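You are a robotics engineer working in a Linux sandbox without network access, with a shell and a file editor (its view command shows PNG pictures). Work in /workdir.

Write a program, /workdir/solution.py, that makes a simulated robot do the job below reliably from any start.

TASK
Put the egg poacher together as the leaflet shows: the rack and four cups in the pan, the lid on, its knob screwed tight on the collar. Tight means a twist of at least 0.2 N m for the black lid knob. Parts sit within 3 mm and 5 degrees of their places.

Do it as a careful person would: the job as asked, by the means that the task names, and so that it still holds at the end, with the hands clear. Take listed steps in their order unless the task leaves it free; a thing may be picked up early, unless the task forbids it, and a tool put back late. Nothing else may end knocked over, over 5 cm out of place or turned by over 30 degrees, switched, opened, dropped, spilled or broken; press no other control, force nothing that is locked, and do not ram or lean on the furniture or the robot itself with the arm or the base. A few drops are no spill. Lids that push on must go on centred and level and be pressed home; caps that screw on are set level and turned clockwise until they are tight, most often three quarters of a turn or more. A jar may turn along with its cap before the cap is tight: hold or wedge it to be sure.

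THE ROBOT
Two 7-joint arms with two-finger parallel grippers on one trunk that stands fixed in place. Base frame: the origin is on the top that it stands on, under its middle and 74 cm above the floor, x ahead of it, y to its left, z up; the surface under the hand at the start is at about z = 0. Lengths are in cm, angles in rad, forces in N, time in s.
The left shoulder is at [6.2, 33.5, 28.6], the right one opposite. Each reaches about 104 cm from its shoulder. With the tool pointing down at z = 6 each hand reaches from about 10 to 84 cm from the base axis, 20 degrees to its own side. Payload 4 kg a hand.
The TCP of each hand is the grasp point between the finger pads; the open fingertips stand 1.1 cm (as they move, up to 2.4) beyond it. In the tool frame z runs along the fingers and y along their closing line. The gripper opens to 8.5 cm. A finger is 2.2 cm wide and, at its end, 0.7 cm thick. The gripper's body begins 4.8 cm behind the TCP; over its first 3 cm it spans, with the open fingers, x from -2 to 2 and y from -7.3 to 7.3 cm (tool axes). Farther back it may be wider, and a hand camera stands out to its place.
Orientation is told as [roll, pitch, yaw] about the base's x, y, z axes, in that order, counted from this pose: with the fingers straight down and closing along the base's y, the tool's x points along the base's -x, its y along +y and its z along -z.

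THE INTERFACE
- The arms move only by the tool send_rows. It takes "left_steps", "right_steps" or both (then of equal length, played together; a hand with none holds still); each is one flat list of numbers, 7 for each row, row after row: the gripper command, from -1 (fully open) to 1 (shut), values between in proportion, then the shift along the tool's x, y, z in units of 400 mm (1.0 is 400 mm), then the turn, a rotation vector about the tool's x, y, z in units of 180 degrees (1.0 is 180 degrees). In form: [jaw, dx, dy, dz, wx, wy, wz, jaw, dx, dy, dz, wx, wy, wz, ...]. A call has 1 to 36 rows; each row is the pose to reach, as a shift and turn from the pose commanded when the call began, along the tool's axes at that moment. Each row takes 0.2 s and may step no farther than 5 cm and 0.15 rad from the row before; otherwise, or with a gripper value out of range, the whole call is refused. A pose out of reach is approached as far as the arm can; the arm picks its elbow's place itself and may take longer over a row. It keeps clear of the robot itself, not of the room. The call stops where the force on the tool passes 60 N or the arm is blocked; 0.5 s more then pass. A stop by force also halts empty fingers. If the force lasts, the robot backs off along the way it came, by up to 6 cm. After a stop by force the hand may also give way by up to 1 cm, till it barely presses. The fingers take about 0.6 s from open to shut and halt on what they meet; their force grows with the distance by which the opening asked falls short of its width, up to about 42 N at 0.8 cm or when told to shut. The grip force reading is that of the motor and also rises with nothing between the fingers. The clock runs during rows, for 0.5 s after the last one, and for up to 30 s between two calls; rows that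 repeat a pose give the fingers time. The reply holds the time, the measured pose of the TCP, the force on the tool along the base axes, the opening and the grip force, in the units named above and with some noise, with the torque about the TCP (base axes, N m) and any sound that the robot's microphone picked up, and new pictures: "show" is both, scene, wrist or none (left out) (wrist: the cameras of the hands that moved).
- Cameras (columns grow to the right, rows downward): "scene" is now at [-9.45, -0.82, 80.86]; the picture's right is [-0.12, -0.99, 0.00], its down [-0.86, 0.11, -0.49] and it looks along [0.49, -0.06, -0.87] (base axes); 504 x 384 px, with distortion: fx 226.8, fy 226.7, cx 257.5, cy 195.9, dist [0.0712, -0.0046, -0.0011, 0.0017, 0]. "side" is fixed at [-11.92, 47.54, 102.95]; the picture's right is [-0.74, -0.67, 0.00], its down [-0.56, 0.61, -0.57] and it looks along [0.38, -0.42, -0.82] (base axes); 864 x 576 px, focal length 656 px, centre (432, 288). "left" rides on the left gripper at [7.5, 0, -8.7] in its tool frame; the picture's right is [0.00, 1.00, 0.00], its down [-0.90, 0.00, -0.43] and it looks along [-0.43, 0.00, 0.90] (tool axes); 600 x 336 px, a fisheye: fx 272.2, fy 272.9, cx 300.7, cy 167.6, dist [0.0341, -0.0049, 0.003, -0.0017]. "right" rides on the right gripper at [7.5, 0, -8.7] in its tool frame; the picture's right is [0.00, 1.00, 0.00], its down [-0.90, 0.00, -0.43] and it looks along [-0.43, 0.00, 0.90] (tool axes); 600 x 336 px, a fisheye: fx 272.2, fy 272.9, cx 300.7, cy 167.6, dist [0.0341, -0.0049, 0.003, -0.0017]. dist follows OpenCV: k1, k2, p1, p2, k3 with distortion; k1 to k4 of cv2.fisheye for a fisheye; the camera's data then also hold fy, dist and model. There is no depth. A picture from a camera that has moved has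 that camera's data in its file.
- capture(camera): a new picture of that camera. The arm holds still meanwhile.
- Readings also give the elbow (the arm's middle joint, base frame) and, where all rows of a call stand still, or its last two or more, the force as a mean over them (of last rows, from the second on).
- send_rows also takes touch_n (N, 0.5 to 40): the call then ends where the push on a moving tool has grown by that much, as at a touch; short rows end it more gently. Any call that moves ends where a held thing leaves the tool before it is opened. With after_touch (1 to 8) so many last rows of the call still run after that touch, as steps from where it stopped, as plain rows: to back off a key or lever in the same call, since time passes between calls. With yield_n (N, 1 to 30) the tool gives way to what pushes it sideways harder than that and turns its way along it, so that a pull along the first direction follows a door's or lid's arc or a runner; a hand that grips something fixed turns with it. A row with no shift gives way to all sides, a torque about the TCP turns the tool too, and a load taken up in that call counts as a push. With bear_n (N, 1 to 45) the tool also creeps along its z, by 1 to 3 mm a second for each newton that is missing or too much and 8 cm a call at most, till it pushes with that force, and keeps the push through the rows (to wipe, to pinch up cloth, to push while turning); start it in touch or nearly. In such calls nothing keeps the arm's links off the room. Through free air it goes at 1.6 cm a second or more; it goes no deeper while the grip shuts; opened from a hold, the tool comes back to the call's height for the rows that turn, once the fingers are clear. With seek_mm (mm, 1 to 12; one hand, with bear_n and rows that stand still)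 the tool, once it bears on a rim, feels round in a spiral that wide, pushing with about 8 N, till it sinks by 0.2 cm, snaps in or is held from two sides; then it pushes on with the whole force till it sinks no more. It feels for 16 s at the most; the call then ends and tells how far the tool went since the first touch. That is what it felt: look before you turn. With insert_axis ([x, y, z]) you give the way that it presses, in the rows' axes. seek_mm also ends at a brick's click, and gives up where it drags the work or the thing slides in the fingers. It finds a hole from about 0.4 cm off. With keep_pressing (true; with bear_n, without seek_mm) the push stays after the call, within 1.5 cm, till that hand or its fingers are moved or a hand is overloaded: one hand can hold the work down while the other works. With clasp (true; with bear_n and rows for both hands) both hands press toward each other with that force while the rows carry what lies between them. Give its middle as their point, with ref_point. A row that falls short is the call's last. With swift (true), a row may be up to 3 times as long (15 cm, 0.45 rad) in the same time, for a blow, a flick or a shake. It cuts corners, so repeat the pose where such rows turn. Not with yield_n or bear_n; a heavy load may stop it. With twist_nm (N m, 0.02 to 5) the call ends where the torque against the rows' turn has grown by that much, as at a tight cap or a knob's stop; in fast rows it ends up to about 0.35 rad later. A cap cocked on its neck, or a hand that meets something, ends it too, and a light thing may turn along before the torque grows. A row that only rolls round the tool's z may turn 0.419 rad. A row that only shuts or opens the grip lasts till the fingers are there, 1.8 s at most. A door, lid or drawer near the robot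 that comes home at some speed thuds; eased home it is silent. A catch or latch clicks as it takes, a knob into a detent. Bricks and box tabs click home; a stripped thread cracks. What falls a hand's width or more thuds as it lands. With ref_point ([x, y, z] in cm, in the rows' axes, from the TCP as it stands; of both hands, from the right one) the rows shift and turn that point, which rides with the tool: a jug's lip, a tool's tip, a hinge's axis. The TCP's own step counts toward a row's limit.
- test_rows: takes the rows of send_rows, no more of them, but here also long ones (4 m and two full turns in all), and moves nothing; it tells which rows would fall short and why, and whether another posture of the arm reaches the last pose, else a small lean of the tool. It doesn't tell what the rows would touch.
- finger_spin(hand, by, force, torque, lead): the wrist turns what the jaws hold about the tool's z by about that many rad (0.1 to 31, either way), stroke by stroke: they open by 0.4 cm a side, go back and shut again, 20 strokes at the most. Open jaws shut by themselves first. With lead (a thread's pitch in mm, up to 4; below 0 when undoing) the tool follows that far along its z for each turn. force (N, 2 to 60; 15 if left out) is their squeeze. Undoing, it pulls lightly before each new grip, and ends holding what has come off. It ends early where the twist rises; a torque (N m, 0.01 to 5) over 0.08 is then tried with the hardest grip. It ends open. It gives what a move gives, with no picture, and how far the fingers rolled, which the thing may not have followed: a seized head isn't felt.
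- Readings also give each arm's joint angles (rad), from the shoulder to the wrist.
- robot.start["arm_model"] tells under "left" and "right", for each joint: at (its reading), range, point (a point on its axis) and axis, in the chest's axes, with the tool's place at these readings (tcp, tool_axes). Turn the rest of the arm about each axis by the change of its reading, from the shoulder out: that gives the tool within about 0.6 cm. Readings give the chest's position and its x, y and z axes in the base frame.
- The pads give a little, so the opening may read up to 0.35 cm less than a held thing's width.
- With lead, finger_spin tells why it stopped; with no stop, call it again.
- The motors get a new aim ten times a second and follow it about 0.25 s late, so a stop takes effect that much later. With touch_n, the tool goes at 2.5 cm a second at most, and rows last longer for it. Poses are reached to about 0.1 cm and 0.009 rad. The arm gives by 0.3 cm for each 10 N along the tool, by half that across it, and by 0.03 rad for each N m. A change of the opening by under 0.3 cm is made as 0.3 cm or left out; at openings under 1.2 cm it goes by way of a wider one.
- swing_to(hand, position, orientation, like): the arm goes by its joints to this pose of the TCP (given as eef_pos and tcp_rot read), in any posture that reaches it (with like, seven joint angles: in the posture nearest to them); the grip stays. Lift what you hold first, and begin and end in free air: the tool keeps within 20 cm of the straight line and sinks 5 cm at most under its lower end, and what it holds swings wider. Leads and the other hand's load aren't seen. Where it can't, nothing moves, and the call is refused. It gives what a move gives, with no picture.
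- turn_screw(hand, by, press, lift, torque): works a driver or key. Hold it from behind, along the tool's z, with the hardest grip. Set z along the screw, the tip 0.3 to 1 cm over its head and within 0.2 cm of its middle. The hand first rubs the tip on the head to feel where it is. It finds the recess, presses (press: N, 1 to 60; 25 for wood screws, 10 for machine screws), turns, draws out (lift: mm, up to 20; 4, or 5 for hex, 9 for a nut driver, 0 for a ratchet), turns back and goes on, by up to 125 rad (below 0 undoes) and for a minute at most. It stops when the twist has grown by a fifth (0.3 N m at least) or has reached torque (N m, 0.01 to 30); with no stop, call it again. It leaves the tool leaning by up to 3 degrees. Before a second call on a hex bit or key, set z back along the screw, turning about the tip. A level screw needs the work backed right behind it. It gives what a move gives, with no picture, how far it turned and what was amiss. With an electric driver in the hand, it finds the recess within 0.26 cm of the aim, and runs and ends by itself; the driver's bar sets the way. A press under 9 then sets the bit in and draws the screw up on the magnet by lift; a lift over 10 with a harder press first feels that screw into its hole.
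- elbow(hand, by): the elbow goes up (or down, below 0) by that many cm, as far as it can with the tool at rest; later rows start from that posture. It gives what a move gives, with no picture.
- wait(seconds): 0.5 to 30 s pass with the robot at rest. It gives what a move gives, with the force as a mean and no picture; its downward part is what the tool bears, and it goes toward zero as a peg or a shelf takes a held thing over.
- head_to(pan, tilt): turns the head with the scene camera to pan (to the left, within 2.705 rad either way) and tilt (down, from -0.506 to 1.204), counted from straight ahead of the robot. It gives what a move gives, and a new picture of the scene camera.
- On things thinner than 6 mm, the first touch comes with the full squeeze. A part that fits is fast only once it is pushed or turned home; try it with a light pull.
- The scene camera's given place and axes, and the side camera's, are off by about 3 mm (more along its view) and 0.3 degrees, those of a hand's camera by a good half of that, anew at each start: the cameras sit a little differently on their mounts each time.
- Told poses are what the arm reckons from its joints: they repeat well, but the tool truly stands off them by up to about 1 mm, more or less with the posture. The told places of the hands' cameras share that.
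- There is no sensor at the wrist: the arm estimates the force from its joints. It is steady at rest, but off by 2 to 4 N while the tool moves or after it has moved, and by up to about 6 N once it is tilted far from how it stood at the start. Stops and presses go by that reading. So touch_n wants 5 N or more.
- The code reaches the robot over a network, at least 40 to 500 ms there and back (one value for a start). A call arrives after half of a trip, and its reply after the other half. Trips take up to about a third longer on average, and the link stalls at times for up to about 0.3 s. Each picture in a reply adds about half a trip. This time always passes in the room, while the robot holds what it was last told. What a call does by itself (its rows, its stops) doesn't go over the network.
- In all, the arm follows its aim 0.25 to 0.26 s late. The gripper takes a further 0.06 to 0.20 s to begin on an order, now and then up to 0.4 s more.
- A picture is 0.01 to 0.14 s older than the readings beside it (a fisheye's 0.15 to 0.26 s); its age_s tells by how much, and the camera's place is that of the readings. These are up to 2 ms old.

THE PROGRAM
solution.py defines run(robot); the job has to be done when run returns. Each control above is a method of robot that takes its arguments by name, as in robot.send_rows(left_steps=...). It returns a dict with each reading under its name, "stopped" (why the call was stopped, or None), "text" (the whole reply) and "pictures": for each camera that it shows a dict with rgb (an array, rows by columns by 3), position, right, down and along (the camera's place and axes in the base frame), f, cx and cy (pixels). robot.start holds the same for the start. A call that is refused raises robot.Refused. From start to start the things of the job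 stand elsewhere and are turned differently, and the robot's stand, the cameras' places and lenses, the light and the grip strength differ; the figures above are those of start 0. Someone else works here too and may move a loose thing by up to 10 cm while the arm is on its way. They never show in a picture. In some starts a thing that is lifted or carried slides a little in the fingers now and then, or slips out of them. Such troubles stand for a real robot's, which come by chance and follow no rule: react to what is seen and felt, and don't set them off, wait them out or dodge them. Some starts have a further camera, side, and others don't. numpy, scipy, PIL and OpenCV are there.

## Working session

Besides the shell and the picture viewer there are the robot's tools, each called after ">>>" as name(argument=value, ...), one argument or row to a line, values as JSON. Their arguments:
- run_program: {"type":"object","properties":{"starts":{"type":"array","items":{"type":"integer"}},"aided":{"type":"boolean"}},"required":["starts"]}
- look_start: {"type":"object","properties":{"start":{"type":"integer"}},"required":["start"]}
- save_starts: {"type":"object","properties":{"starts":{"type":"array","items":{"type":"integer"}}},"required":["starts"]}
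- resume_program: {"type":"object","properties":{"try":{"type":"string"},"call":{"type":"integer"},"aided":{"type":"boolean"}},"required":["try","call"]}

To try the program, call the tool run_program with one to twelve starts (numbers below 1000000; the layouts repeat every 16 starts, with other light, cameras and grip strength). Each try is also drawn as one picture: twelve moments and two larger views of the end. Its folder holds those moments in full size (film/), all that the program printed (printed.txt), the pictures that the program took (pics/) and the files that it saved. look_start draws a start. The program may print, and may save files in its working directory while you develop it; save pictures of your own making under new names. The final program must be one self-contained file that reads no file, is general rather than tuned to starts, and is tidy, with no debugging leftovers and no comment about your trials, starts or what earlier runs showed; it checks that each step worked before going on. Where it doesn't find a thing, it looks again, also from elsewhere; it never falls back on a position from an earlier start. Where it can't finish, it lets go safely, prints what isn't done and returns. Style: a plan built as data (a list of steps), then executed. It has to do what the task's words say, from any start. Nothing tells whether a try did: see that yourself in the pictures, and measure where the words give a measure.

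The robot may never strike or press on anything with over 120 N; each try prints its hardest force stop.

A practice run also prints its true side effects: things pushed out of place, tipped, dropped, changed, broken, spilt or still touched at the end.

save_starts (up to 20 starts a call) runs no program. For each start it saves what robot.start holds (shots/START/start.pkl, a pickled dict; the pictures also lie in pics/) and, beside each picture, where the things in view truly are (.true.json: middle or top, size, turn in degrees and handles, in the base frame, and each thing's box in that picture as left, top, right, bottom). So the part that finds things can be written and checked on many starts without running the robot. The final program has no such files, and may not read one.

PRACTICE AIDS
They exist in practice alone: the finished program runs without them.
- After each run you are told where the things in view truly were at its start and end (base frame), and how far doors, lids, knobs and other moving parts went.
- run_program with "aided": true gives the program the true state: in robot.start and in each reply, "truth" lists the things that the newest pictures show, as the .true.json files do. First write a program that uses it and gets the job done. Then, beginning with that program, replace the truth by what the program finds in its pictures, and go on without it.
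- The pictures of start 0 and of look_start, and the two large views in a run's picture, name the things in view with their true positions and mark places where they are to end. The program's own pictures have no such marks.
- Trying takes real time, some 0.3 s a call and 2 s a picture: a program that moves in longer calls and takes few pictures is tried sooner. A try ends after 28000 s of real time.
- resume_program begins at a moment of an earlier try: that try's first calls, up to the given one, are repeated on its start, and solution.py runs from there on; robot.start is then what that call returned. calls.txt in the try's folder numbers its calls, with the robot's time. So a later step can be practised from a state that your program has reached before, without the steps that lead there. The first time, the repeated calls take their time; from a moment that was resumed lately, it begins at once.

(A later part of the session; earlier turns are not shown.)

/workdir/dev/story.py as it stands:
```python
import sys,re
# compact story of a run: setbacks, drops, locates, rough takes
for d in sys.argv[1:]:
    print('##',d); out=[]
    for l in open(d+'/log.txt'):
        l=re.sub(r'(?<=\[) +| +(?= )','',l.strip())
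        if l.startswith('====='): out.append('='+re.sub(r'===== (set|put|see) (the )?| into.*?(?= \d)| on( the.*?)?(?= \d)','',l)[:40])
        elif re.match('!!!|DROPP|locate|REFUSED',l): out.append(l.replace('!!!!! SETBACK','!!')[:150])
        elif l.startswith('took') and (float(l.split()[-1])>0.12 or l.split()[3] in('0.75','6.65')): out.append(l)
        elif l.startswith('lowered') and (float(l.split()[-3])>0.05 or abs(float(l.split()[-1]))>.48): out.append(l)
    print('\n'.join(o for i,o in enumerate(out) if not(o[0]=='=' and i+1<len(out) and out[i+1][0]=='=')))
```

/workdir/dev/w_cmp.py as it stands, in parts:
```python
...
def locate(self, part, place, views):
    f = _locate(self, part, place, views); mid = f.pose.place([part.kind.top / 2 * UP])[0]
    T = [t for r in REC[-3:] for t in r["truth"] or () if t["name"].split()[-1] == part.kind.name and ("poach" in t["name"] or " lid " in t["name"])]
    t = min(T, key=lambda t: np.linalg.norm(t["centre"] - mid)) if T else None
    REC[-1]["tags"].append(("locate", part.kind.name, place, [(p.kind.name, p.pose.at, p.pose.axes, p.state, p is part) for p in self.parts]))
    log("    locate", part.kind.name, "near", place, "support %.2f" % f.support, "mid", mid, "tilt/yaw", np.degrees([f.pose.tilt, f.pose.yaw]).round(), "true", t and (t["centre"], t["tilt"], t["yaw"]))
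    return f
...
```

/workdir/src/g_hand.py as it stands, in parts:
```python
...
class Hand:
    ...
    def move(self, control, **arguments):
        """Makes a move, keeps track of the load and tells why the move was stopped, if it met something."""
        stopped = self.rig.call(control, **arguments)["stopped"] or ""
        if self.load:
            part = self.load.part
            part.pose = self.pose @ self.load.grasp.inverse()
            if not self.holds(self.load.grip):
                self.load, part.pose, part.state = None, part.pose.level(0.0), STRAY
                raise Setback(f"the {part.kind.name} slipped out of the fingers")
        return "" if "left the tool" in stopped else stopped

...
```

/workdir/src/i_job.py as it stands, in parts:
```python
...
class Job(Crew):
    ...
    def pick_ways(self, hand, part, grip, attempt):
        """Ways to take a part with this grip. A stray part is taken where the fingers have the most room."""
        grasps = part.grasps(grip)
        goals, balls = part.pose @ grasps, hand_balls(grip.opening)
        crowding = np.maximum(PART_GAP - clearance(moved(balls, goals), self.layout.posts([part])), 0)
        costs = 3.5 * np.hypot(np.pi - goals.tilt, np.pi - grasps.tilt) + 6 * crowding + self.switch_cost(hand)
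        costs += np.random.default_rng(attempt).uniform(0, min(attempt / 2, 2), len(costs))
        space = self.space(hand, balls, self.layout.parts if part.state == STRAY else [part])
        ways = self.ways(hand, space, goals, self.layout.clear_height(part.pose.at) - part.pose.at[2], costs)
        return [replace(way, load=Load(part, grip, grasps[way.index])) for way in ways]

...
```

View /workdir/m0.png

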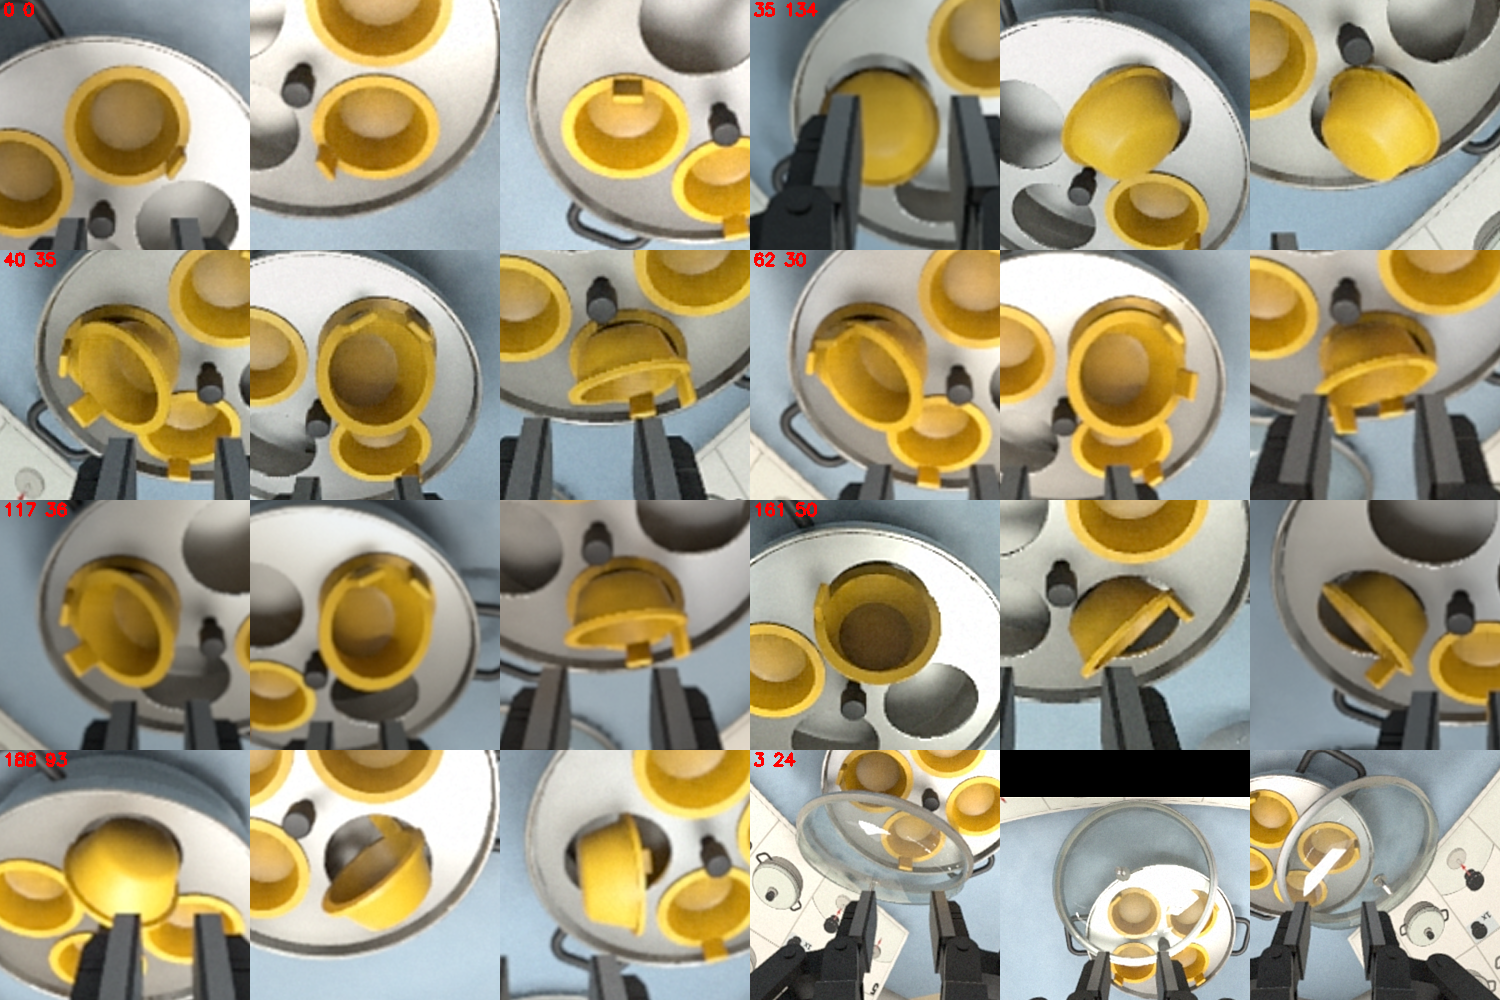

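```bash
cd /workdir/runs && f() { python3 ../dev/story.py $1 | grep -v "^DROPS\|REFUSED" | sed 's/the fingers //; s/support //; s/tilt\/yaw //; s/ out of the fingers//; s/near \[[^]]*\] //; s/; nothing moved//' | cut -c1-110 | sed -n "/$2/,\$p" | head -$3; }; f 016_start16 "=lid" 9;  f 016_start22 "=cup 1" 40 | uniq; f 016_start25 "=collar" 22; f 016_start26 "=rack" 18; grep -h -A1 -B2 "SETBACK swing_to" 016_start2[01]/log.txt | grep -v "SETBACK\|REFUSED\|^--" | cut -c1-140 | head -20
```

```text
=lid 517.1
DROPPING lid over [43.76 -11.67 11.19]
!! the lid slipped
locate lid 0.70 mid [38.75 -15.52 7.84] [0. 71.] true ([48.1, -10.7, 7.0], 24, -61.0)
locate lid 0.67 mid [38.83 -15.34 7.88] [0. -109.] true ([48.1, -10.7, 7.0], 24, -61.0)
!! did not close on the lid
locate lid 0.69 mid [38.78 -15.41 7.78] [0. 148.] true ([48.7, -9.6, 6.8], 23, -58.0)
locate lid 0.09 mid [20.24 -22.98 11.39] [30. -68.] true ([48.7, -9.6, 6.8], 23, -58.0)
!! did not close on the lid
=cup 1 198.9
!! did not close on the cup
locate cup 0.96 mid [19.77 3.08 2.35] [1. 7.] true ([19.7, 3.1, 2.3], 0, 6.0)
took cup grip 6.65 reads 6.57 16.1 lean 0.01 tilt 0.00
!! swing_to was refused: it found no way there
=cup 2 318.0
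DROPPING cup over [36.13 4.38 11.23]
!! the cup slipped
locate cup 0.76 mid [38.96 0.91 5.79] [37. 1.] true ([38.9, 0.9, 5.6], 36, 1.0)
took cup grip 0.75 reads 0.97 33.9 lean 0.36 tilt 0.65
=cup 3 471.6
took cup grip 6.65 reads 6.72 19.8 lean 0.15 tilt 0.00
=cup 4 550.1
took cup grip 6.65 reads 6.59 16.7 lean 0.01 tilt 0.00
DROPPING cup over [36.91 3.7 11.15]
!! the cup slipped
locate cup 0.79 mid [38.81 1.2 6.34] [57. -96.] true ([38.8, 1.2, 6.1], 58, -98.0)
took cup grip 0.75 reads 0.99 33.9 lean 0.68 tilt 0.99
=knob 832.4
DROPPING knob over [29.91 1.25 15.38]
!! the knob slipped
locate knob 0.56 mid [36.73 -7.49 3.82] [124. 118.] true ([6.3, -5.4, 1.8], 96, 116.0)
locate knob 1.00 mid [6.31 -5.46 1.83] [97. -63.] true ([6.3, -5.4, 1.8], 96, 116.0)
!! no arm can get there
locate knob 1.00 mid [6.35 -5.43 1.82] [97. -116.] true ([6.3, -5.4, 1.8], 96, 116.0)
!! no arm can get there
locate knob 1.00 mid [6.33 -5.48 1.82] [96. -72.] true ([6.3, -5.4, 1.8], 96, 116.0)
!! no arm can get there
locate knob 0.99 mid [6.35 -5.45 1.81] [96. -64.] true ([6.3, -5.4, 1.8], 96, 116.0)
!! no arm can get there
locate knob 1.00 mid [6.3 -5.46 1.8 ] [95. -70.] true ([6.3, -5.4, 1.8], 96, 116.0)
!! no arm can get there
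locate knob 1.00 mid [6.35 -5.45 1.84] [98. -67.] true ([6.3, -5.4, 1.8], 96, 116.0)
!! no arm can get there
locate knob 0.99 mid [6.33 -5.45 1.84] [98. -37.] true ([6.3, -5.4, 1.8], 96, 116.0)
!! no arm can get there
locate knob 1.00 mid [6.32 -5.46 1.81] [96. 97.] true ([6.3, -5.4, 1.8], 96, 116.0)
!! no arm can get there
locate knob 0.98 mid [6.32 -5.45 1.82] [97. 104.] true ([6.3, -5.4, 1.8], 96, 116.0)
!! no arm can get there
=collar 929.6
!! the collar sits askew
locate collar 0.44 mid [42.69 -12.75 6.48] [38. -105.] true ([38.4, -7.7, 9.8], 0, -33.0)
locate collar 0.30 mid [43.86 -0.25 6.02] [37. 176.] true ([38.4, -7.7, 9.8], 0, -33.0)
locate collar 0.44 mid [72.14 5.94 1.22] [40. 62.] true ([38.4, -7.7, 9.8], 0, -33.0)
locate collar 0.17 mid [2.77 37.77 1.23] [40. -44.] true ([38.4, -7.7, 9.8], 0, -33.0)
!! the collar is nowhere to be seen
locate collar 0.78 mid [38.33 -7.56 9.65] [3. 46.] true ([38.4, -7.7, 9.8], 0, -33.0)
locate collar 0.43 mid [44.38 -1.14 4.92] [36. 70.] true ([38.4, -7.7, 9.8], 0, -33.0)
!! the collar slipped
locate collar 1.00 mid [36.36 18.57 0.45] [1. 170.] true ([36.3, 18.5, 0.5], 0, 7.0)
=knob 1365.8
!! the knob slipped
locate knob 1.00 mid [23.44 -52.03 1.4 ] [176. -32.] true ([23.5, -52.1, 1.4], 180, 84.0)
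took knob grip 3.55 reads 3.55 0.2 lean 0.90 tilt 3.08
lowered [38.3 17.99 1.62] tilt 1.52 short 0.28
locate knob 1.00 mid [37.23 18.03 1.77] [94. -96.] true ([37.3, 18.0, 1.8], 96, -128.0)
took knob grip 3.55 reads 3.55 39.4 lean 0.75 tilt 1.64
====== let go and take the hands away 159
=rack 39.8
DROPPING rack over [37.68 -5.43 10.45]
!! the rack slipped
locate rack 0.93 mid [37.64 -5.36 7. ] [1. 166.] true ([37.7, -5.3, 7.0], 0, -105.0)
!! the rack slipped
locate rack 0.98 mid [42. 27. 1.4] [0. 28.] true ([42.1, 27.1, 1.4], 0, -60.0)
!! the pan is not where it was
!! the rack has been moved
=cup 1 319.3
!! swing_to was refused: it found no way there
=cup 2 372.9
lowered [39.05 -7.01 2.1 ] tilt 0.00 short 2.50
!! the cup came to rest +2.5 cm off its seat's height
lowered [39.03 -7.02 2.1 ] tilt 0.00 short 2.42
!! the cup came to rest +2.4 cm off its seat's height
lowered [39.05 -7.01 2.1 ] tilt 0.00 short 2.36
!! the cup came to rest +2.4 cm off its seat's height
=cup 3 503.0
110 174.3 send_ l 3  [17.37, 54.62, 16.21] [0.0, -0.15, -2.727] w 0.44 29.6 F [0.6, 1.1, 0.8] Mz -0.11  
111 177.6 swing l 0.01  [34.58, 44.32, 18.44] [0.499, 0.178, 2.628] w 0.44 29.3 F [1.2, 0.9, -0.1] Mz -0.19  
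    track lid true [35.4   9.5   4.95] belief-true [-0.11  0.01 -0.05] yaw 0.0 tilt 0.0 / 0 moved [-0.08 -0.11 -0.  ] fits (1.00 0.85 0.02)
410 669.7 swing l 0.01  [30.29, 32.86, 67.34] [-0.002, 0.64, 3.138] w 5.64 0.0 F [0.9, 3.6, 1.2] Mz -0.18  
154 265.0 send_ l 3  [28.1, 63.4, 16.18] [-0.002, -0.003, 2.569] w 0.44 38.3 F [0.6, 0.1, 1.2] Mz -0.14  
155 267.5 swing l 0.0  [34.32, 47.49, 14.86] [0.323, 0.548, 2.087] w 0.44 38.6 F [-1.9, -0.5, 1.5] Mz -0.22  
    track pan true [38.9  9.6  0. ] belief-true [ 0.11 -0.03  0.  ] yaw -0.6 tilt 0.0 / 0 moved [-0.03 -0.01  0.  ] fits (0.79 0.82 0.03)
    locate cup near [42.78 11.34  0.  ] support 0.56 mid [42.79 13.33  7.01] tilt/yaw [21. 52.] true ([42.8, 13.1, 6.7], 45, 75.0)
326 605.4 swing l 0.01  [24.38, 32.22, 13.99] [-0.007, -0.599, 2.623] w 1.28 0.0 F [-0.8, -2.8, 1.1] Mz -0.48  
    track cup true [17.8 35.8  0. ] belief-true [-0.    0.11  0.  ] yaw -72.3 tilt 0.0 / 0 moved [ 0.06 -0.13  0.  ] fits (1.00 0.93 0.03)
572 1034.5 send_ r 3  [35.47, -34.44, 13.44] [0.0, 0.004, -2.616] w 3.56 41.6 F [-0.2, -1.6, -2.6] Mz 0.01  
573 1038.5 swing r 0.02  [29.83, -16.98, 13.8] [-0.52, 0.337, -1.574] w 3.56 41.4 F [-2.1, -1.5, -2.5] Mz -0.22  
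```

```bash
cd /workdir && ls && wc -l src/*.py && cat build.sh && ls dev runs
```

```text
build.sh
dev
m0.png
m1.png
pics
runs
shots
solution.py
src
src_015
start0
  114 src/a_head.py
  122 src/b_arm.py
  134 src/c_room.py
  224 src/d_view.py
  185 src/e_parts.py
  255 src/f_find.py
  124 src/g_hand.py
  154 src/h_crew.py
  328 src/i_job.py
   42 src/z_plan.py
 1682 total
#!/bin/sh
# usage: build.sh [extra files appended]
cd /workdir; cat src/[a-z]_*.py "$@" > solution.py; python3 -c "import ast;ast.parse(open('solution.py').read())"; wc -l solution.py
dev:
L.py
cam.py
cmp.py
ed.py
exp0.py
fake.py
kin0.py
lib0.py
loc16.pkl
mkloc.py
mont.py
o0
o1
prof.py
slips.py
story.py
t.py
t1.py
t10.py
t11.py
t12.py
t13.py
t14.py
t15.py
t16.py
t17.py
t18.py
t19.py
t2.py
t20.py
t21.py
t22.py
t23.py
t24.py
t25.py
t26.py
t27.py
t28.py
t29.py
t3.py
t30.py
t31.py
t4.py
t5.py
t6.py
t7.py
t8.py
t9.py
tq.sh
tune.py
v0.py
w_cmp.py
w_drop.py
w_log.py
w_truth.py

runs:
002_start8
003_start4
004_start8
005_start24
005_start40
005_start8
006_start24
007_start24
008_start24
009_start24
010_start24
011_start0
011_start6
014_start1
014_start12
014_start2
014_start3
014_start4
014_start5
015_start56
015_start57
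015_start58
015_start59
015_start61
015_start62
015_start63
015_start64
015_start66
015_start69
015_start70
015_start71
016_start16
016_start17
016_start18
016_start19
016_start20
016_start21
016_start22
016_start23
016_start25
016_start26
016_start27
016_start28
```

```bash
cd /workdir && cat src/a_head.py src/b_arm.py src/c_room.py src/d_view.py
```

```text
"""Puts the egg poacher together: rack, four cups, lid, collar and knob, in the leaflet's order.

Lengths are in cm, angles in rad, forces in N; places are in the robot's base frame.
"""
from contextlib import suppress
from dataclasses import dataclass, field, replace
from itertools import product

import cv2
import numpy as np
from scipy import ndimage
from scipy.spatial.distance import cdist
from scipy.spatial.transform import Rotation

UP = np.array([0.0, 0.0, 1.0])
TOOL_DOWN = np.diag([-1.0, 1.0, -1.0])
SIDES = ("left", "right")


class Setback(Exception):
    """Something did not go as meant; the step may look again and try anew."""


# ---------------------------------------------------------------- geometry

def unit(v):
    return v / np.maximum(np.linalg.norm(v, axis=-1, keepdims=True), 1e-9)


def dot(a, b):
    return (a * b).sum(-1)


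def wrap(angle, period=2 * np.pi):
    return (angle + period / 2) % period - period / 2


def around(count):
    return np.arange(count) * 2 * np.pi / count


def heading(angle):
    """The level unit vectors at these angles."""
    return np.stack([np.cos(angle), np.sin(angle), np.zeros_like(angle)], -1)


def turn(vector):
    return Rotation.from_rotvec(vector).as_matrix()


def spin(angle):
    return turn(np.multiply.outer(angle, UP))


def tool_axes(yaw, lean=0.0):
    """The tool pointing down, leaning about its closing line, then turned about the upright."""
    return spin(yaw) @ turn(np.multiply.outer(lean, [0.0, 1.0, 0.0])) @ TOOL_DOWN


def apart(a, b):
    """The level distance between places."""
    return np.linalg.norm(np.asarray(a)[..., :2] - np.asarray(b)[..., :2], axis=-1)


def cast(eye, points, height):
    """Where the lines of sight to these points cross a level plane."""
    rays = points - eye
    return eye + rays * (height - eye[2]) / rays[..., 2:]


@dataclass(eq=False)
class Pose:
    """A place with axes, or a batch of them."""
    at: np.ndarray
    axes: np.ndarray = field(default_factory=lambda: np.eye(3))

    @staticmethod
    def stack(poses):
        return Pose(np.array([p.at for p in poses], float), np.array([p.axes for p in poses]))

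    def __getitem__(self, index):
        return Pose(self.at[index], self.axes[index])

    def __matmul__(self, other):
        return Pose(self.at + dot(self.axes, other.at[..., None, :]), self.axes @ other.axes)

    def inverse(self):
        axes = self.axes.swapaxes(-1, -2)
        return Pose(-dot(axes, self.at[..., None, :]), axes)

    def place(self, points):
        return np.asarray(points) @ self.axes.swapaxes(-1, -2) + self.at[..., None, :]

    def own(self, point):
        """A point, told in these axes."""
        return self.inverse().place([point])[..., 0, :]

    def shifted(self, by):
        return Pose(self.at + by, self.axes)

    def level(self, height):
        return Pose(np.array([*self.at[:2], height]), spin(self.yaw))

    def turn_to(self, other):
        """The rotation vector, in base axes, that takes these axes to the other's."""
        return Rotation.from_matrix(other.axes @ self.axes.swapaxes(-1, -2)).as_rotvec()

    @property
    def yaw(self):
        return np.arctan2(self.axes[..., 1, 0], self.axes[..., 0, 0])

    @property
    def tilt(self):
        return np.arccos(np.clip(self.axes[..., 2, 2], -1, 1))
# ---------------------------------------------------------------- the robot's shape and reach

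WIDEST = 8.5
PAD_HALF = 1.1
CAMERA = Pose(np.array([7.5, 0.0, -8.7]), turn([0.0, -0.445, 0.0]) @ spin(np.pi / 2))
PARKED = np.array([0.0, -0.35, 0.0, 1.05, 0.0, 1.8, 0.0])
SWIVELS = (0.0, -0.3, 0.3, -0.65, 0.65, -1.0, 1.0)

# Bulk is told as balls: rows of x, y, z and radius.
MAST = np.array([[0, 0, 2.5, 5.7], [-9.5, 0, 84, 11]]
                + [[x, 0, 11, 3.7] for x in (-8, -4.5, -1, 2, 5)]
                + [[-0.25 * (z - 13), 0, z, 3.0] for z in range(16, 76, 4)])
PALM = np.array([[0, 0, -6.8, 2.8], [0, 0, -10, 4.1], [0, 0, -13.5, 4.1], [0, 0, -17, 4.1], [0, 0, -21, 4.1],
                 [0, 0, -25.5, 4.6], [0, -4.8, -7.3, 2.3], [0, 4.8, -7.3, 2.3], [-4.6, 0, -10.5, 3.0],
                 [5.0, -2.6, -15, 2.7], [5.0, 2.6, -15, 2.7], [7.8, 0, -9.8, 2.3]])
NOTHING = np.zeros((0, 4))


def tip_reach(opening):
    """How far the fingertips stand beyond the TCP."""
    return np.interp(opening, [1.5, 4.0, 5.5, 7.0, WIDEST], [2.44, 2.23, 2.01, 1.63, 1.09])


def hand_balls(opening):
    """The hand's bulk in its tool frame."""
    finger = [(-0.55, 0.35, 0.65, 0.7), (0.55, 0.35, 0.65, 0.7), (0, 0.5, 2.1, 1.25), (0, 0.9, 3.7, 1.5),
              (0, 1.2, 5.6, 2.0)]
    return np.vstack([PALM, [[x, side * (opening / 2 + out), tip_reach(opening) - back, radius]
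                             for side in (-1, 1) for x, out, back, radius in finger]])


def moved(balls, pose):
    centres = pose.place(balls[:, :3])
    return np.concatenate([centres, np.broadcast_to(balls[:, 3:], (*centres.shape[:-1], 1))], -1)


def bottom(balls):
    return (balls[..., 2] - balls[..., 3]).min(-1)


def angle_about(axis, a, b):
    return np.arctan2(dot(np.cross(a, b), axis), dot(a, b) - dot(a, axis) * dot(b, axis))


class Arm:
    """One arm's kinematics. Postures come in batches, one to a row."""

    def __init__(self, model, chest):
        self.zero = np.array(model["at"])
        self.limits = np.array(model["range"]) + [0.1, -0.1]
        self.points = chest.place(model["point"])
        self.axes = unit(np.array(model["axis"]) @ chest.axes.T)
        self.tool = chest @ Pose(np.array(model["tcp"]), Rotation.from_matrix(model["tool_axes"]).as_matrix().T)
        self.shoulder = np.array([*self.points[0, :2], self.points[1, 2]])
        self.base = np.array([[*self.shoulder[:2], z, 5.3] for z in (2, 7, 12, 17, 22)])
        self.lengths = np.linalg.norm(np.diff([*self.points[1::2], self.tool.at], axis=0), axis=1)

    def forward(self, q):
        """The tool's pose, and a point on each joint's axis and its direction."""
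        link, points, axes = Pose(np.zeros((len(q), 3)), np.tile(np.eye(3), (len(q), 1, 1))), [], []
        for point, axis, angle in zip(self.points, self.axes, (q - self.zero).T):
            points.append(link.axes @ point + link.at)
            axes.append(link.axes @ axis)
            turned = link.axes @ turn(np.outer(angle, axis))
            link = Pose(points[-1] - turned @ point, turned)
        return link @ self.tool, np.stack(points, 1), np.stack(axes, 1)

    def follow(self, q, goal, rounds=4):
        """The postures that reach the goal with the least joint motion, as rows do, and which of them do."""
        for _ in range(rounds):
            tool, points, axes = self.forward(q)
            miss = np.hstack([(goal.at - tool.at) / 30, tool.turn_to(goal)])
            rates = np.concatenate([np.cross(axes, tool.at[:, None] - points) / 30, axes], 2)
            q = q + (rates @ np.linalg.solve(rates.swapaxes(1, 2) @ rates + 1e-4 * np.eye(6), miss[..., None]))[..., 0]
        return q, np.linalg.norm(miss, axis=1) < 0.005

    def within(self, q):
        return ((q > self.limits[:, 0]) & (q < self.limits[:, 1])).all(1)

    def solve(self, goal, swivel):
        """Postures for the goals with the elbow swivelled so far from the top, and which of them are real."""
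        upper, fore, hand = self.lengths
        reach = goal.at - hand * goal.axes[..., 2] - self.shoulder
        line = unit(reach)
        side = unit(np.cross(UP, line))
        out = np.cross(line, side) * np.cos(swivel)[:, None] + side * np.sin(swivel)[:, None]
        bend = np.arccos(np.clip((dot(reach, reach) - upper ** 2 - fore ** 2) / (2 * upper * fore), -1, 0.99))
        rise = np.arctan2(fore * np.sin(bend), upper + fore * np.cos(bend))[:, None]
        elbow = line * np.cos(rise) + out * np.sin(rise)
        q = np.zeros((len(line), 7))
        q[:, 0] = np.arctan2(elbow[:, 1], elbow[:, 0]) * np.sign(self.axes[0, 2])
        q[:, 1], q[:, 3], q[:, 5] = np.arccos(elbow[:, 2]), bend, 1.0
        _, points, axes = self.forward(q)
        q[:, 2] = angle_about(axes[:, 2], points[:, 5] - points[:, 4], line)
        tool, points, axes = self.forward(q)
        q[:, 4] = angle_about(axes[:, 4], tool.axes[..., 2], goal.axes[..., 2])
        q[:, 5] = np.arccos(np.clip(dot(unit(points[:, 5] - points[:, 4]), goal.axes[..., 2]), -1, 1))
        tool, _, axes = self.forward(q)
        q[:, 6] = angle_about(axes[:, 6], tool.axes[..., 0], goal.axes[..., 0])
        q, real = self.follow(q, goal)
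        flipped = wrap(q * [1, -1, 1, 1, 1, 1, 1] + [np.pi, 0, np.pi, 0, 0, 0, 0])
        q = np.where(np.abs(wrap(q[:, 2:3])) < 2.0, wrap(q), flipped)
        return q, real & self.within(q)

    def balls(self, q, carried):
        """The bulk of upper arm, forearm and hand; `carried` is the hand's own, with its load."""
        tool, points, axes = self.forward(q)
        shoulder, elbow, wrist = points[:, 1], points[:, 3], points[:, 5]

        def hinge(i, half, radius):
            return [(points[:, i] + way * half * axes[:, i], radius) for way in (-1, 1)]

        def limb(a, b, *spots):
            return [(a + share * (b - a), radius) for share, radius in spots]

        upper = hinge(1, 2.8, 5.4) + limb(shoulder, elbow, (0.2, 6.3), (0.36, 5.4), (0.5, 5), (0.64, 5.4), (0.8, 6.3))
        fore = (hinge(3, 2.8, 5.4) + limb(elbow, wrist, (0.24, 5.8), (0.43, 4.8), (0.62, 4.2), (0.8, 4.8))
                + hinge(5, 2.0, 4.4))
        limbs = [np.stack([np.c_[at, np.full(len(q), radius)] for at, radius in part], 1) for part in (upper, fore)]
        return *limbs, moved(carried, tool)


# ---------------------------------------------------------------- keeping clear of things

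ROBOT_GAP = 1.2
ROOM_GAP = 3.0
PART_GAP = 0.4
CLOSE = 3.0
SILL_DEPTH = 8.0
LEAFLET_WIDTH, LEAFLET_HEIGHT, LEAFLET_LEAN = 42.0, 26.5, 0.35


@dataclass
class Room:
    """The mat, with a wall along its right and far edges, and the leaflet that stands on it."""
    right: float
    left: float
    near: float
    far: float
    leaflet: np.ndarray

    def on_mat(self, points, margin):
        x, y = points[..., 0], points[..., 1]
        return np.minimum.reduce([y - self.right, self.left - y, x - self.near, self.far - x]) > margin

    def from_leaflet(self, points):
        x, y, z = np.moveaxis(points - self.leaflet, -1, 0)
        gaps = [z * np.sin(LEAFLET_LEAN) - x * np.cos(LEAFLET_LEAN), np.abs(y) - LEAFLET_WIDTH / 2, z - LEAFLET_HEIGHT]
        return np.linalg.norm(np.maximum(gaps, 0), axis=0)

    def leaflet_balls(self):
        return np.array([[*(self.leaflet + [z * np.tan(LEAFLET_LEAN) + 2, y, z]), 3.5]
                         for y in np.linspace(-20, 20, 11) for z in np.linspace(0, LEAFLET_HEIGHT - 1, 8)])

    def from_furniture(self, points):
        x, y, _ = np.moveaxis(points, -1, 0)
        return np.minimum.reduce([self.from_leaflet(points), y - self.right, self.far - SILL_DEPTH - x])


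def clearance(balls, posts):
    """How far each set of balls stays out of the posts, which are upright cylinders: rows of x, y, top and radius."""
    least = np.full(balls.shape[:-1], np.inf)
    for x, y, top, radius in posts:
        gaps = np.array([apart(balls, [x, y]) - radius, balls[..., 2] - top])
        least = np.minimum(least, np.hypot(*np.maximum(gaps, 0)) + np.minimum(gaps.max(0), 0))
    return (least - balls[..., 3]).min(-1)


@dataclass
class Space:
    """What one arm has to keep clear of."""
    arm: Arm
    carried: np.ndarray
    room: Room
    robot: np.ndarray
    posts: np.ndarray
    floor: float = -3.0

    def slack(self, q):
        """By how much each posture keeps more than the gaps asked; below zero it comes too near."""
        upper, fore, hand = self.arm.balls(q, self.carried)
        balls = np.concatenate([upper, fore, hand], 1)
        centres, radii = balls[..., :3], balls[..., 3]
        robot = cdist(centres.reshape(-1, 3), self.robot[:, :3]) - self.robot[:, 3]
        gaps = [robot.min(1).reshape(radii.shape) - radii - ROBOT_GAP,
                self.room.from_furniture(centres) - radii - ROOM_GAP,
                hand[..., 2] - hand[..., 3] - self.floor,
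                clearance(hand, self.posts)[:, None] - PART_GAP]
        own = np.concatenate([upper, np.broadcast_to(self.arm.base, (len(q), *self.arm.base.shape))], 1)
        own_gap = np.linalg.norm(hand[:, :, None, :3] - own[:, None, :, :3], axis=-1) - own[:, None, :, 3]
        gaps.append(own_gap.min(2) - hand[..., 3] - ROBOT_GAP)
        return np.minimum.reduce([gap.min(1) for gap in gaps])

    def postures(self, goals, rise):
        """Ways to be at one of the goals and go straight up from it: (goal's index, posture on top, cost)."""
        index = np.flatnonzero(bottom(moved(PALM, goals)) > PART_GAP)
        index, swivel = np.repeat(index, len(SWIVELS)), np.tile(SWIVELS, len(index))
        q, good = self.arm.solve(goals[index], swivel)
        slack = np.full(len(q), CLOSE)
        for height in np.linspace(0, rise, int(np.ceil(rise / 4)) + 1):
            index, swivel, q, slack = index[good], swivel[good], q[good], slack[good]
            if not len(q):
                return index, q, slack
            q, good = self.arm.follow(q, goals[index].shifted(height * UP))
            slack = np.minimum(slack, self.slack(q))
            good &= self.arm.within(q) & (slack > 0)
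        cramped = np.maximum(0.3 - np.minimum(q - self.arm.limits[:, 0], self.arm.limits[:, 1] - q), 0).sum(1)
        cost = 0.8 * np.abs(swivel) + 0.6 * (CLOSE - slack) + 3 * cramped
        return index[good], q[good], cost[good]

    def passable(self, starts, ends, step, least, sway):
        """Which of these joint-space lines stay clear, sink little and sway the load by no more than allowed."""
        count = int(np.abs(ends - starts).max() / step) + 2
        share = np.linspace(0, 1, count)[:, None]
        q = (starts[:, None] * (1 - share) + ends[:, None] * share).reshape(-1, 7)
        tool = self.arm.forward(q)[0]
        at, upward = tool.at.reshape(-1, count, 3), tool.axes[:, 2].reshape(-1, count, 3)
        chord = at[:, :1] * (1 - share) + at[:, -1:] * share
        good = np.linalg.norm(at - chord, axis=-1).max(1) < 17
        good &= at[..., 2].min(1) > np.minimum(at[:, 0, 2], at[:, -1, 2]) - 4
        good &= dot(upward, upward[:, :1]).min(1) >= np.cos(sway)
        if good.any():
            good[good] = self.slack(q.reshape(-1, count, 7)[good].reshape(-1, 7)).reshape(-1, count).min(1) > least
        return good

    def route(self, start, goal, sway=np.pi):
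        """Postures by which the joints can swing from start to goal, or None."""
        least = min(self.slack(np.array([start, goal])).min(), 0) - 0.05
        if self.passable(start[None], goal[None], 0.04, least, sway)[0]:
            return [goal]
        random = np.random.default_rng(0)
        for stops, spread in ((1, 0.2), (2, 0.2), (1, 0.5), (2, 0.5), (3, 0.4)):
            share = np.linspace(0, 1, stops + 2)[:, None]
            paths = np.tile(start * (1 - share) + goal * share, (400, 1, 1))
            via = paths[:, 1:-1].reshape(-1, 7)
            if sway < np.pi:
                tool = self.arm.forward(via)[0]
                upright = self.arm.forward(start[None])[0].axes[0]
                axes = spin(wrap(tool.yaw - Pose(start[:3], upright).yaw)) @ upright
                shift = random.normal(0, 25 * spread, (len(via), 3))
                via = self.arm.follow(via, Pose(tool.at + shift, axes))[0]
            else:
                via = via + random.normal(0, spread, via.shape)
            paths[:, 1:-1] = via.reshape(-1, stops, 7)
            paths = paths[(self.arm.within(via) & (self.slack(via) > 0)).reshape(-1, stops).all(1)]
            paths = paths[np.argsort(np.linalg.norm(np.diff(paths, axis=1), axis=2).sum(1))][:60]
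            for step in (0.2, 0.04):
                for leg in range(stops + 1):
                    if len(paths):
                        paths = paths[self.passable(paths[:, leg], paths[:, leg + 1], step, least, sway)][:30]
                paths = paths[:4]
            if len(paths):
                return list(paths[0, 1:])
        return None


# ---------------------------------------------------------------- pictures

STEEL, DARK, ORANGE, EITHER = range(4)
PALE, BLACK, WARM = range(3)


def blocked(eye, points, balls):
    """Which points are hidden from the eye behind any of these balls."""
    rays, centres = points - eye, balls[:, :3] - eye
    length = np.linalg.norm(rays, axis=-1, keepdims=True)
    along = rays / length @ centres.T
    return ((along > 0) & (along < length) & (dot(centres, centres) - along ** 2 < balls[:, 3] ** 2)).any(-1)


class View:
    """One picture, told in channels that count from the mat's colour, and what may hide things in it."""

    def __init__(self, picture, balls, mount=None):
        self.camera = picture
        told = Pose(np.array(picture["position"]), np.array([picture[way] for way in ("right", "down", "along")]).T)
        self.eye = told @ mount if mount else told
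        self.balls = balls[np.linalg.norm(balls[:, :3] - self.eye.at, axis=1) > balls[:, 3]]
        self.held = None
        rgb = cv2.GaussianBlur(np.asarray(picture["rgb"], np.float32), (0, 0), 0.7)
        red, green, blue = np.moveaxis(rgb / self.mat_colour(rgb), -1, 0)
        self.size = red.shape
        grey, warmth = (red + green + blue) / 3, (red - blue) / (red + blue + 0.1)
        self.channels = np.dstack([4 * (red - blue), -1.5 * grey, red + green - 2 * blue])
        self.shades = np.dstack([warmth, grey])

    @staticmethod
    def mat_colour(rgb):
        colours = cv2.GaussianBlur(rgb, (0, 0), 2)[::4, ::4].reshape(-1, 3)
        colours = colours[colours[:, 2] > 0.5 * np.median(colours[:, 2]) + 10]
        blueness = colours[:, 2] / (colours[:, 0] + 10)
        return np.median(colours[blueness >= np.percentile(blueness, 92)], axis=0)

    def project(self, points):
        x, y, z = np.moveaxis((points - self.eye.at) @ self.eye.axes, -1, 0)
        camera = self.camera
        if camera.get("model") == "fisheye":
            radius = np.maximum(np.hypot(x, y), 1e-9)
            angle = np.arctan2(radius, z)
            scale = angle * np.polyval([*camera["dist"][::-1], 1], angle ** 2) / radius
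            x, y = x * scale, y * scale
        else:
            x, y = x / np.maximum(z, 1e-2), y / np.maximum(z, 1e-2)
            k1, k2, p1, p2, k3 = camera.get("dist", np.zeros(5))
            r2 = np.minimum(x * x + y * y, 4.0)
            scale = 1 + r2 * (k1 + r2 * (k2 + r2 * k3))
            x, y = x * scale + 2 * p1 * x * y + p2 * (r2 + 2 * x * x), y * scale + p1 * (r2 + 2 * y * y) + 2 * p2 * x * y
        return np.stack([camera["f"] * x + camera["cx"], camera.get("fy", camera["f"]) * y + camera["cy"]], -1) - 0.5

    def shows(self, points, through_load=False):
        """Which points lie in the picture with neither the robot nor its load in front."""
        pixels, rays = self.project(points), points - self.eye.at
        seen = ((pixels > 3) & (pixels < np.array(self.size[::-1]) - 4)).all(-1)
        seen &= unit(rays) @ self.eye.axes[:, 2] > np.cos(1.03)
        seen[seen] = ~blocked(self.eye.at, points[seen], self.balls)
        if self.held and not through_load:
            for height, inner, outer in self.held.kind.looks.screens:
                middle, axis = self.held.pose.place([height * UP])[0], self.held.pose.axes[:, 2]
                share = (middle - self.eye.at) @ axis / np.minimum(rays @ axis, -1e-6)
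                off = np.linalg.norm(self.eye.at + share[..., None] * rays - middle, axis=-1)
                seen &= (share > 1) | (off < inner) | (off > outer)
        return seen

    def sample(self, image, pixels):
        return cv2.remap(image, pixels.astype(np.float32), None, cv2.INTER_CUBIC, borderMode=cv2.BORDER_REPLICATE)

    def colours(self, points):
        return self.sample(self.channels, self.project(points))

    def chart(self, cells):
        """The tones of a level grid of points, each from 0 on the bare mat to 1, and which points are seen."""
        seen = self.shows(cells)
        warmth, grey = np.moveaxis(self.sample(self.shades, self.project(cells)), -1, 0)
        pale = np.clip((warmth - 0.015) / 0.11, 0, 1)
        bare = seen * (1.01 - pale) + 1e-6
        light = ndimage.gaussian_filter(grey * bare, 8) / ndimage.gaussian_filter(bare, 8) + 1e-3
        return np.clip([pale, (0.9 - grey / light) / 0.45, (warmth - 0.22) / 0.25], 0, 1), seen


# ---------------------------------------------------------------- fitting outlines to edges

FAINT = 0.05


@dataclass(frozen=True)
class Rim:
    """The outline of a turned shape, by the (radius, height) of its corners; of a hole, with `way` -1."""
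    channel: int
    corners: tuple
    count: int
    centre: tuple = (0.0, 0.0, 0.0)
    way: float = 1.0

    def edge(self, eye):
        """Points, the ways along the outline and out of the channel's stuff, and which points the eye sees on it."""
        radii, heights = np.repeat(self.corners, self.count, axis=0).T
        radial = np.tile(heading(around(self.count)), (len(self.corners), 1))
        points, along = radii[:, None] * radial + heights[:, None] * UP, np.cross(UP, radial)
        out = unit(np.cross(along, points - (eye - self.centre)[..., None, :]))
        out *= np.sign(dot(out, radial))[..., None]
        extent = np.max([radius * apart(out, [0, 0]) + height * out[..., 2] for radius, height in self.corners], axis=0)
        return self.centre + points, along, self.way * out, extent < dot(out, points) + 1e-3


@dataclass(frozen=True)
class Bar:
    """One side of a straight bar of this radius; `out` points roughly to that side."""
    channel: int
    ends: tuple
    out: tuple
    radius: float = 0.0
    count: int = 6

    def edge(self, eye):
        start, end = np.array(self.ends)
        points = np.linspace(start, end, self.count)
        along = np.tile(unit(end - start), (self.count, 1))
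        out = unit(np.cross(along, points - eye))
        out *= np.sign(out @ self.out)[:, None]
        return points + self.radius * out, along, out, np.ones(self.count, bool)


def with_either(falls):
    return np.dstack([falls, np.hypot(falls[..., STEEL], falls[..., DARK]) / 1.5])


@dataclass
class Trace:
    """An outline laid over a picture: its visible points, and how steeply each channel falls across it."""
    points: np.ndarray
    across: np.ndarray
    steps: np.ndarray
    fall: np.ndarray
    share: float

    @staticmethod
    def of(view, outline, pose, reach, through_load=False):
        edges = [piece.edge(pose.own(view.eye.at)) for piece in outline]
        points, along, out, outmost = (np.concatenate(part) for part in zip(*edges))
        channels = np.repeat([piece.channel for piece in outline], [len(edge[0]) for edge in edges])
        points = pose.place(points)
        seen = outmost & view.shows(points, through_load)
        if seen.sum() < 8:
            return None
        points, along, out, channels = points[seen], along[seen], out[seen], channels[seen]
        pixels = view.project(points)
        along, out = (view.project(points + 0.02 * way @ pose.axes.T) - pixels for way in (along, out))
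        across = unit(along[:, ::-1] * [1, -1])
        across *= np.where(dot(across, out) < 0, -1, 1)[:, None]
        steps = np.arange(-reach - 2, reach + 2.1, 0.5)
        lines = view.sample(view.channels, pixels[:, None] + steps[:, None] * across[:, None])
        falls = with_either(-2 * ndimage.gaussian_filter1d(lines, 1.4, axis=1, order=1, mode="nearest"))
        return Trace(points, across, steps[3:-3], falls[np.arange(len(points)), 3:-3, channels], seen[outmost].mean())

    def offsets(self, reach):
        """How far out, in pixels, the likeliest edge lies at each point, and whether there is one."""
        before, middle, after = self.fall[:, :-2], self.fall[:, 1:-1], self.fall[:, 2:]
        peaks = (middle > before) & (middle >= after) & (middle > FAINT)
        merit = peaks * np.sqrt(np.clip(middle, 0, 0.5)) * np.exp(-0.5 * (self.steps[1:-1] / reach) ** 2)
        best = np.arange(len(merit)), merit.argmax(1)
        between = (before[best] - after[best]) / np.minimum(before[best] - 2 * middle[best] + after[best], -1e-9)
        return self.steps[1:-1][best[1]] + 0.25 * np.clip(between, -1, 1), peaks[best]


@dataclass
class Fit:
    """A fitted pose, the share of its outline in sight, the share of that on edges, and its level uncertainty."""
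    pose: Pose
    shown: float = 0.0
    support: float = 0.0
    doubt: float = np.inf


def best_of(fits):
    return max(fits, key=lambda found: found.support)


def fit(view, outline, guess, leeway, axes=np.eye(3), reaches=(8, 5, 3, 2, 2), through_load=False):
    """Moves an outline onto the picture's edges. `leeway` tells how far it may shift and turn along `axes`."""
    leeway, change = np.array(leeway, float), np.zeros(6)

    def posed(change):
        return Pose(guess.at + axes @ (leeway * change)[:3], turn(axes @ (leeway * change)[3:]) @ guess.axes)

    for reach in reaches:
        pose = posed(change)
        trace = Trace.of(view, outline, pose, reach, through_load)
        if trace is None:
            return Fit(guess)
        offsets, found = trace.offsets(reach)
        own, pixels = pose.inverse().place(trace.points), view.project(trace.points)
        rates = np.stack([dot(view.project(posed(change + 0.01 * way).place(own)) - pixels, trace.across) / 0.01
                          for way in np.eye(6)], 1)
        step = np.zeros(6)
        for scale in (reach, reach / 2, reach / 3, reach / 4):
            weights = found / (1 + ((offsets - rates @ step) / scale) ** 2) ** 2
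            normal = rates.T * weights @ rates + np.eye(6)
            step = np.linalg.solve(normal, rates.T @ (weights * offsets) - change)
        change = change + step
    spread = axes @ (np.linalg.inv(normal) * np.outer(leeway, leeway))[:3, :3] @ axes.T
    support = np.mean(found & (np.abs(offsets - rates @ step) < 1.5))
    return Fit(posed(change), trace.share, support, np.sqrt(np.linalg.eigvalsh(spread[:2, :2])[-1]))


def camera_mount(view, opening):
    """How a hand's camera truly sits on its mount, judged by where it sees the open finger pads."""
    tip, half, pads = tip_reach(opening) - 0.02, 1.035, []
    for side in (-1, 1):
        inner, outer = side * (opening / 2 - 0.01), side * (opening / 2 + 0.71)
        pads += [Bar(DARK, ((-half, inner, tip - 0.5), (-half, inner, tip - 3.0)), (-1, -side, 0), count=12),
                 Bar(DARK, ((-0.7, inner, tip), (0.7, inner, tip)), (0, -side, 1), count=12),
                 Bar(DARK, ((1.1, inner + side * 0.15, tip - 0.28), (1.1, outer - side * 0.15, tip - 0.28)), UP),
                 Bar(DARK, ((half, outer, tip - 0.4), (half, outer, tip - 0.9)), (0, side, 0))]
    tool = view.eye @ CAMERA.inverse()
    guesses = tool.place(0.2 * np.vstack([np.zeros(3), np.eye(3), -np.eye(3)]))
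    found = best_of(fit(view, pads, Pose(at, tool.axes), [0.2, 0.2, 0.2, 0, 0, 0], reaches=(6, 4, 2, 2))
                    for at in guesses)
    return replace(found, pose=Pose((tool.at - found.pose.at) @ view.eye.axes))
```

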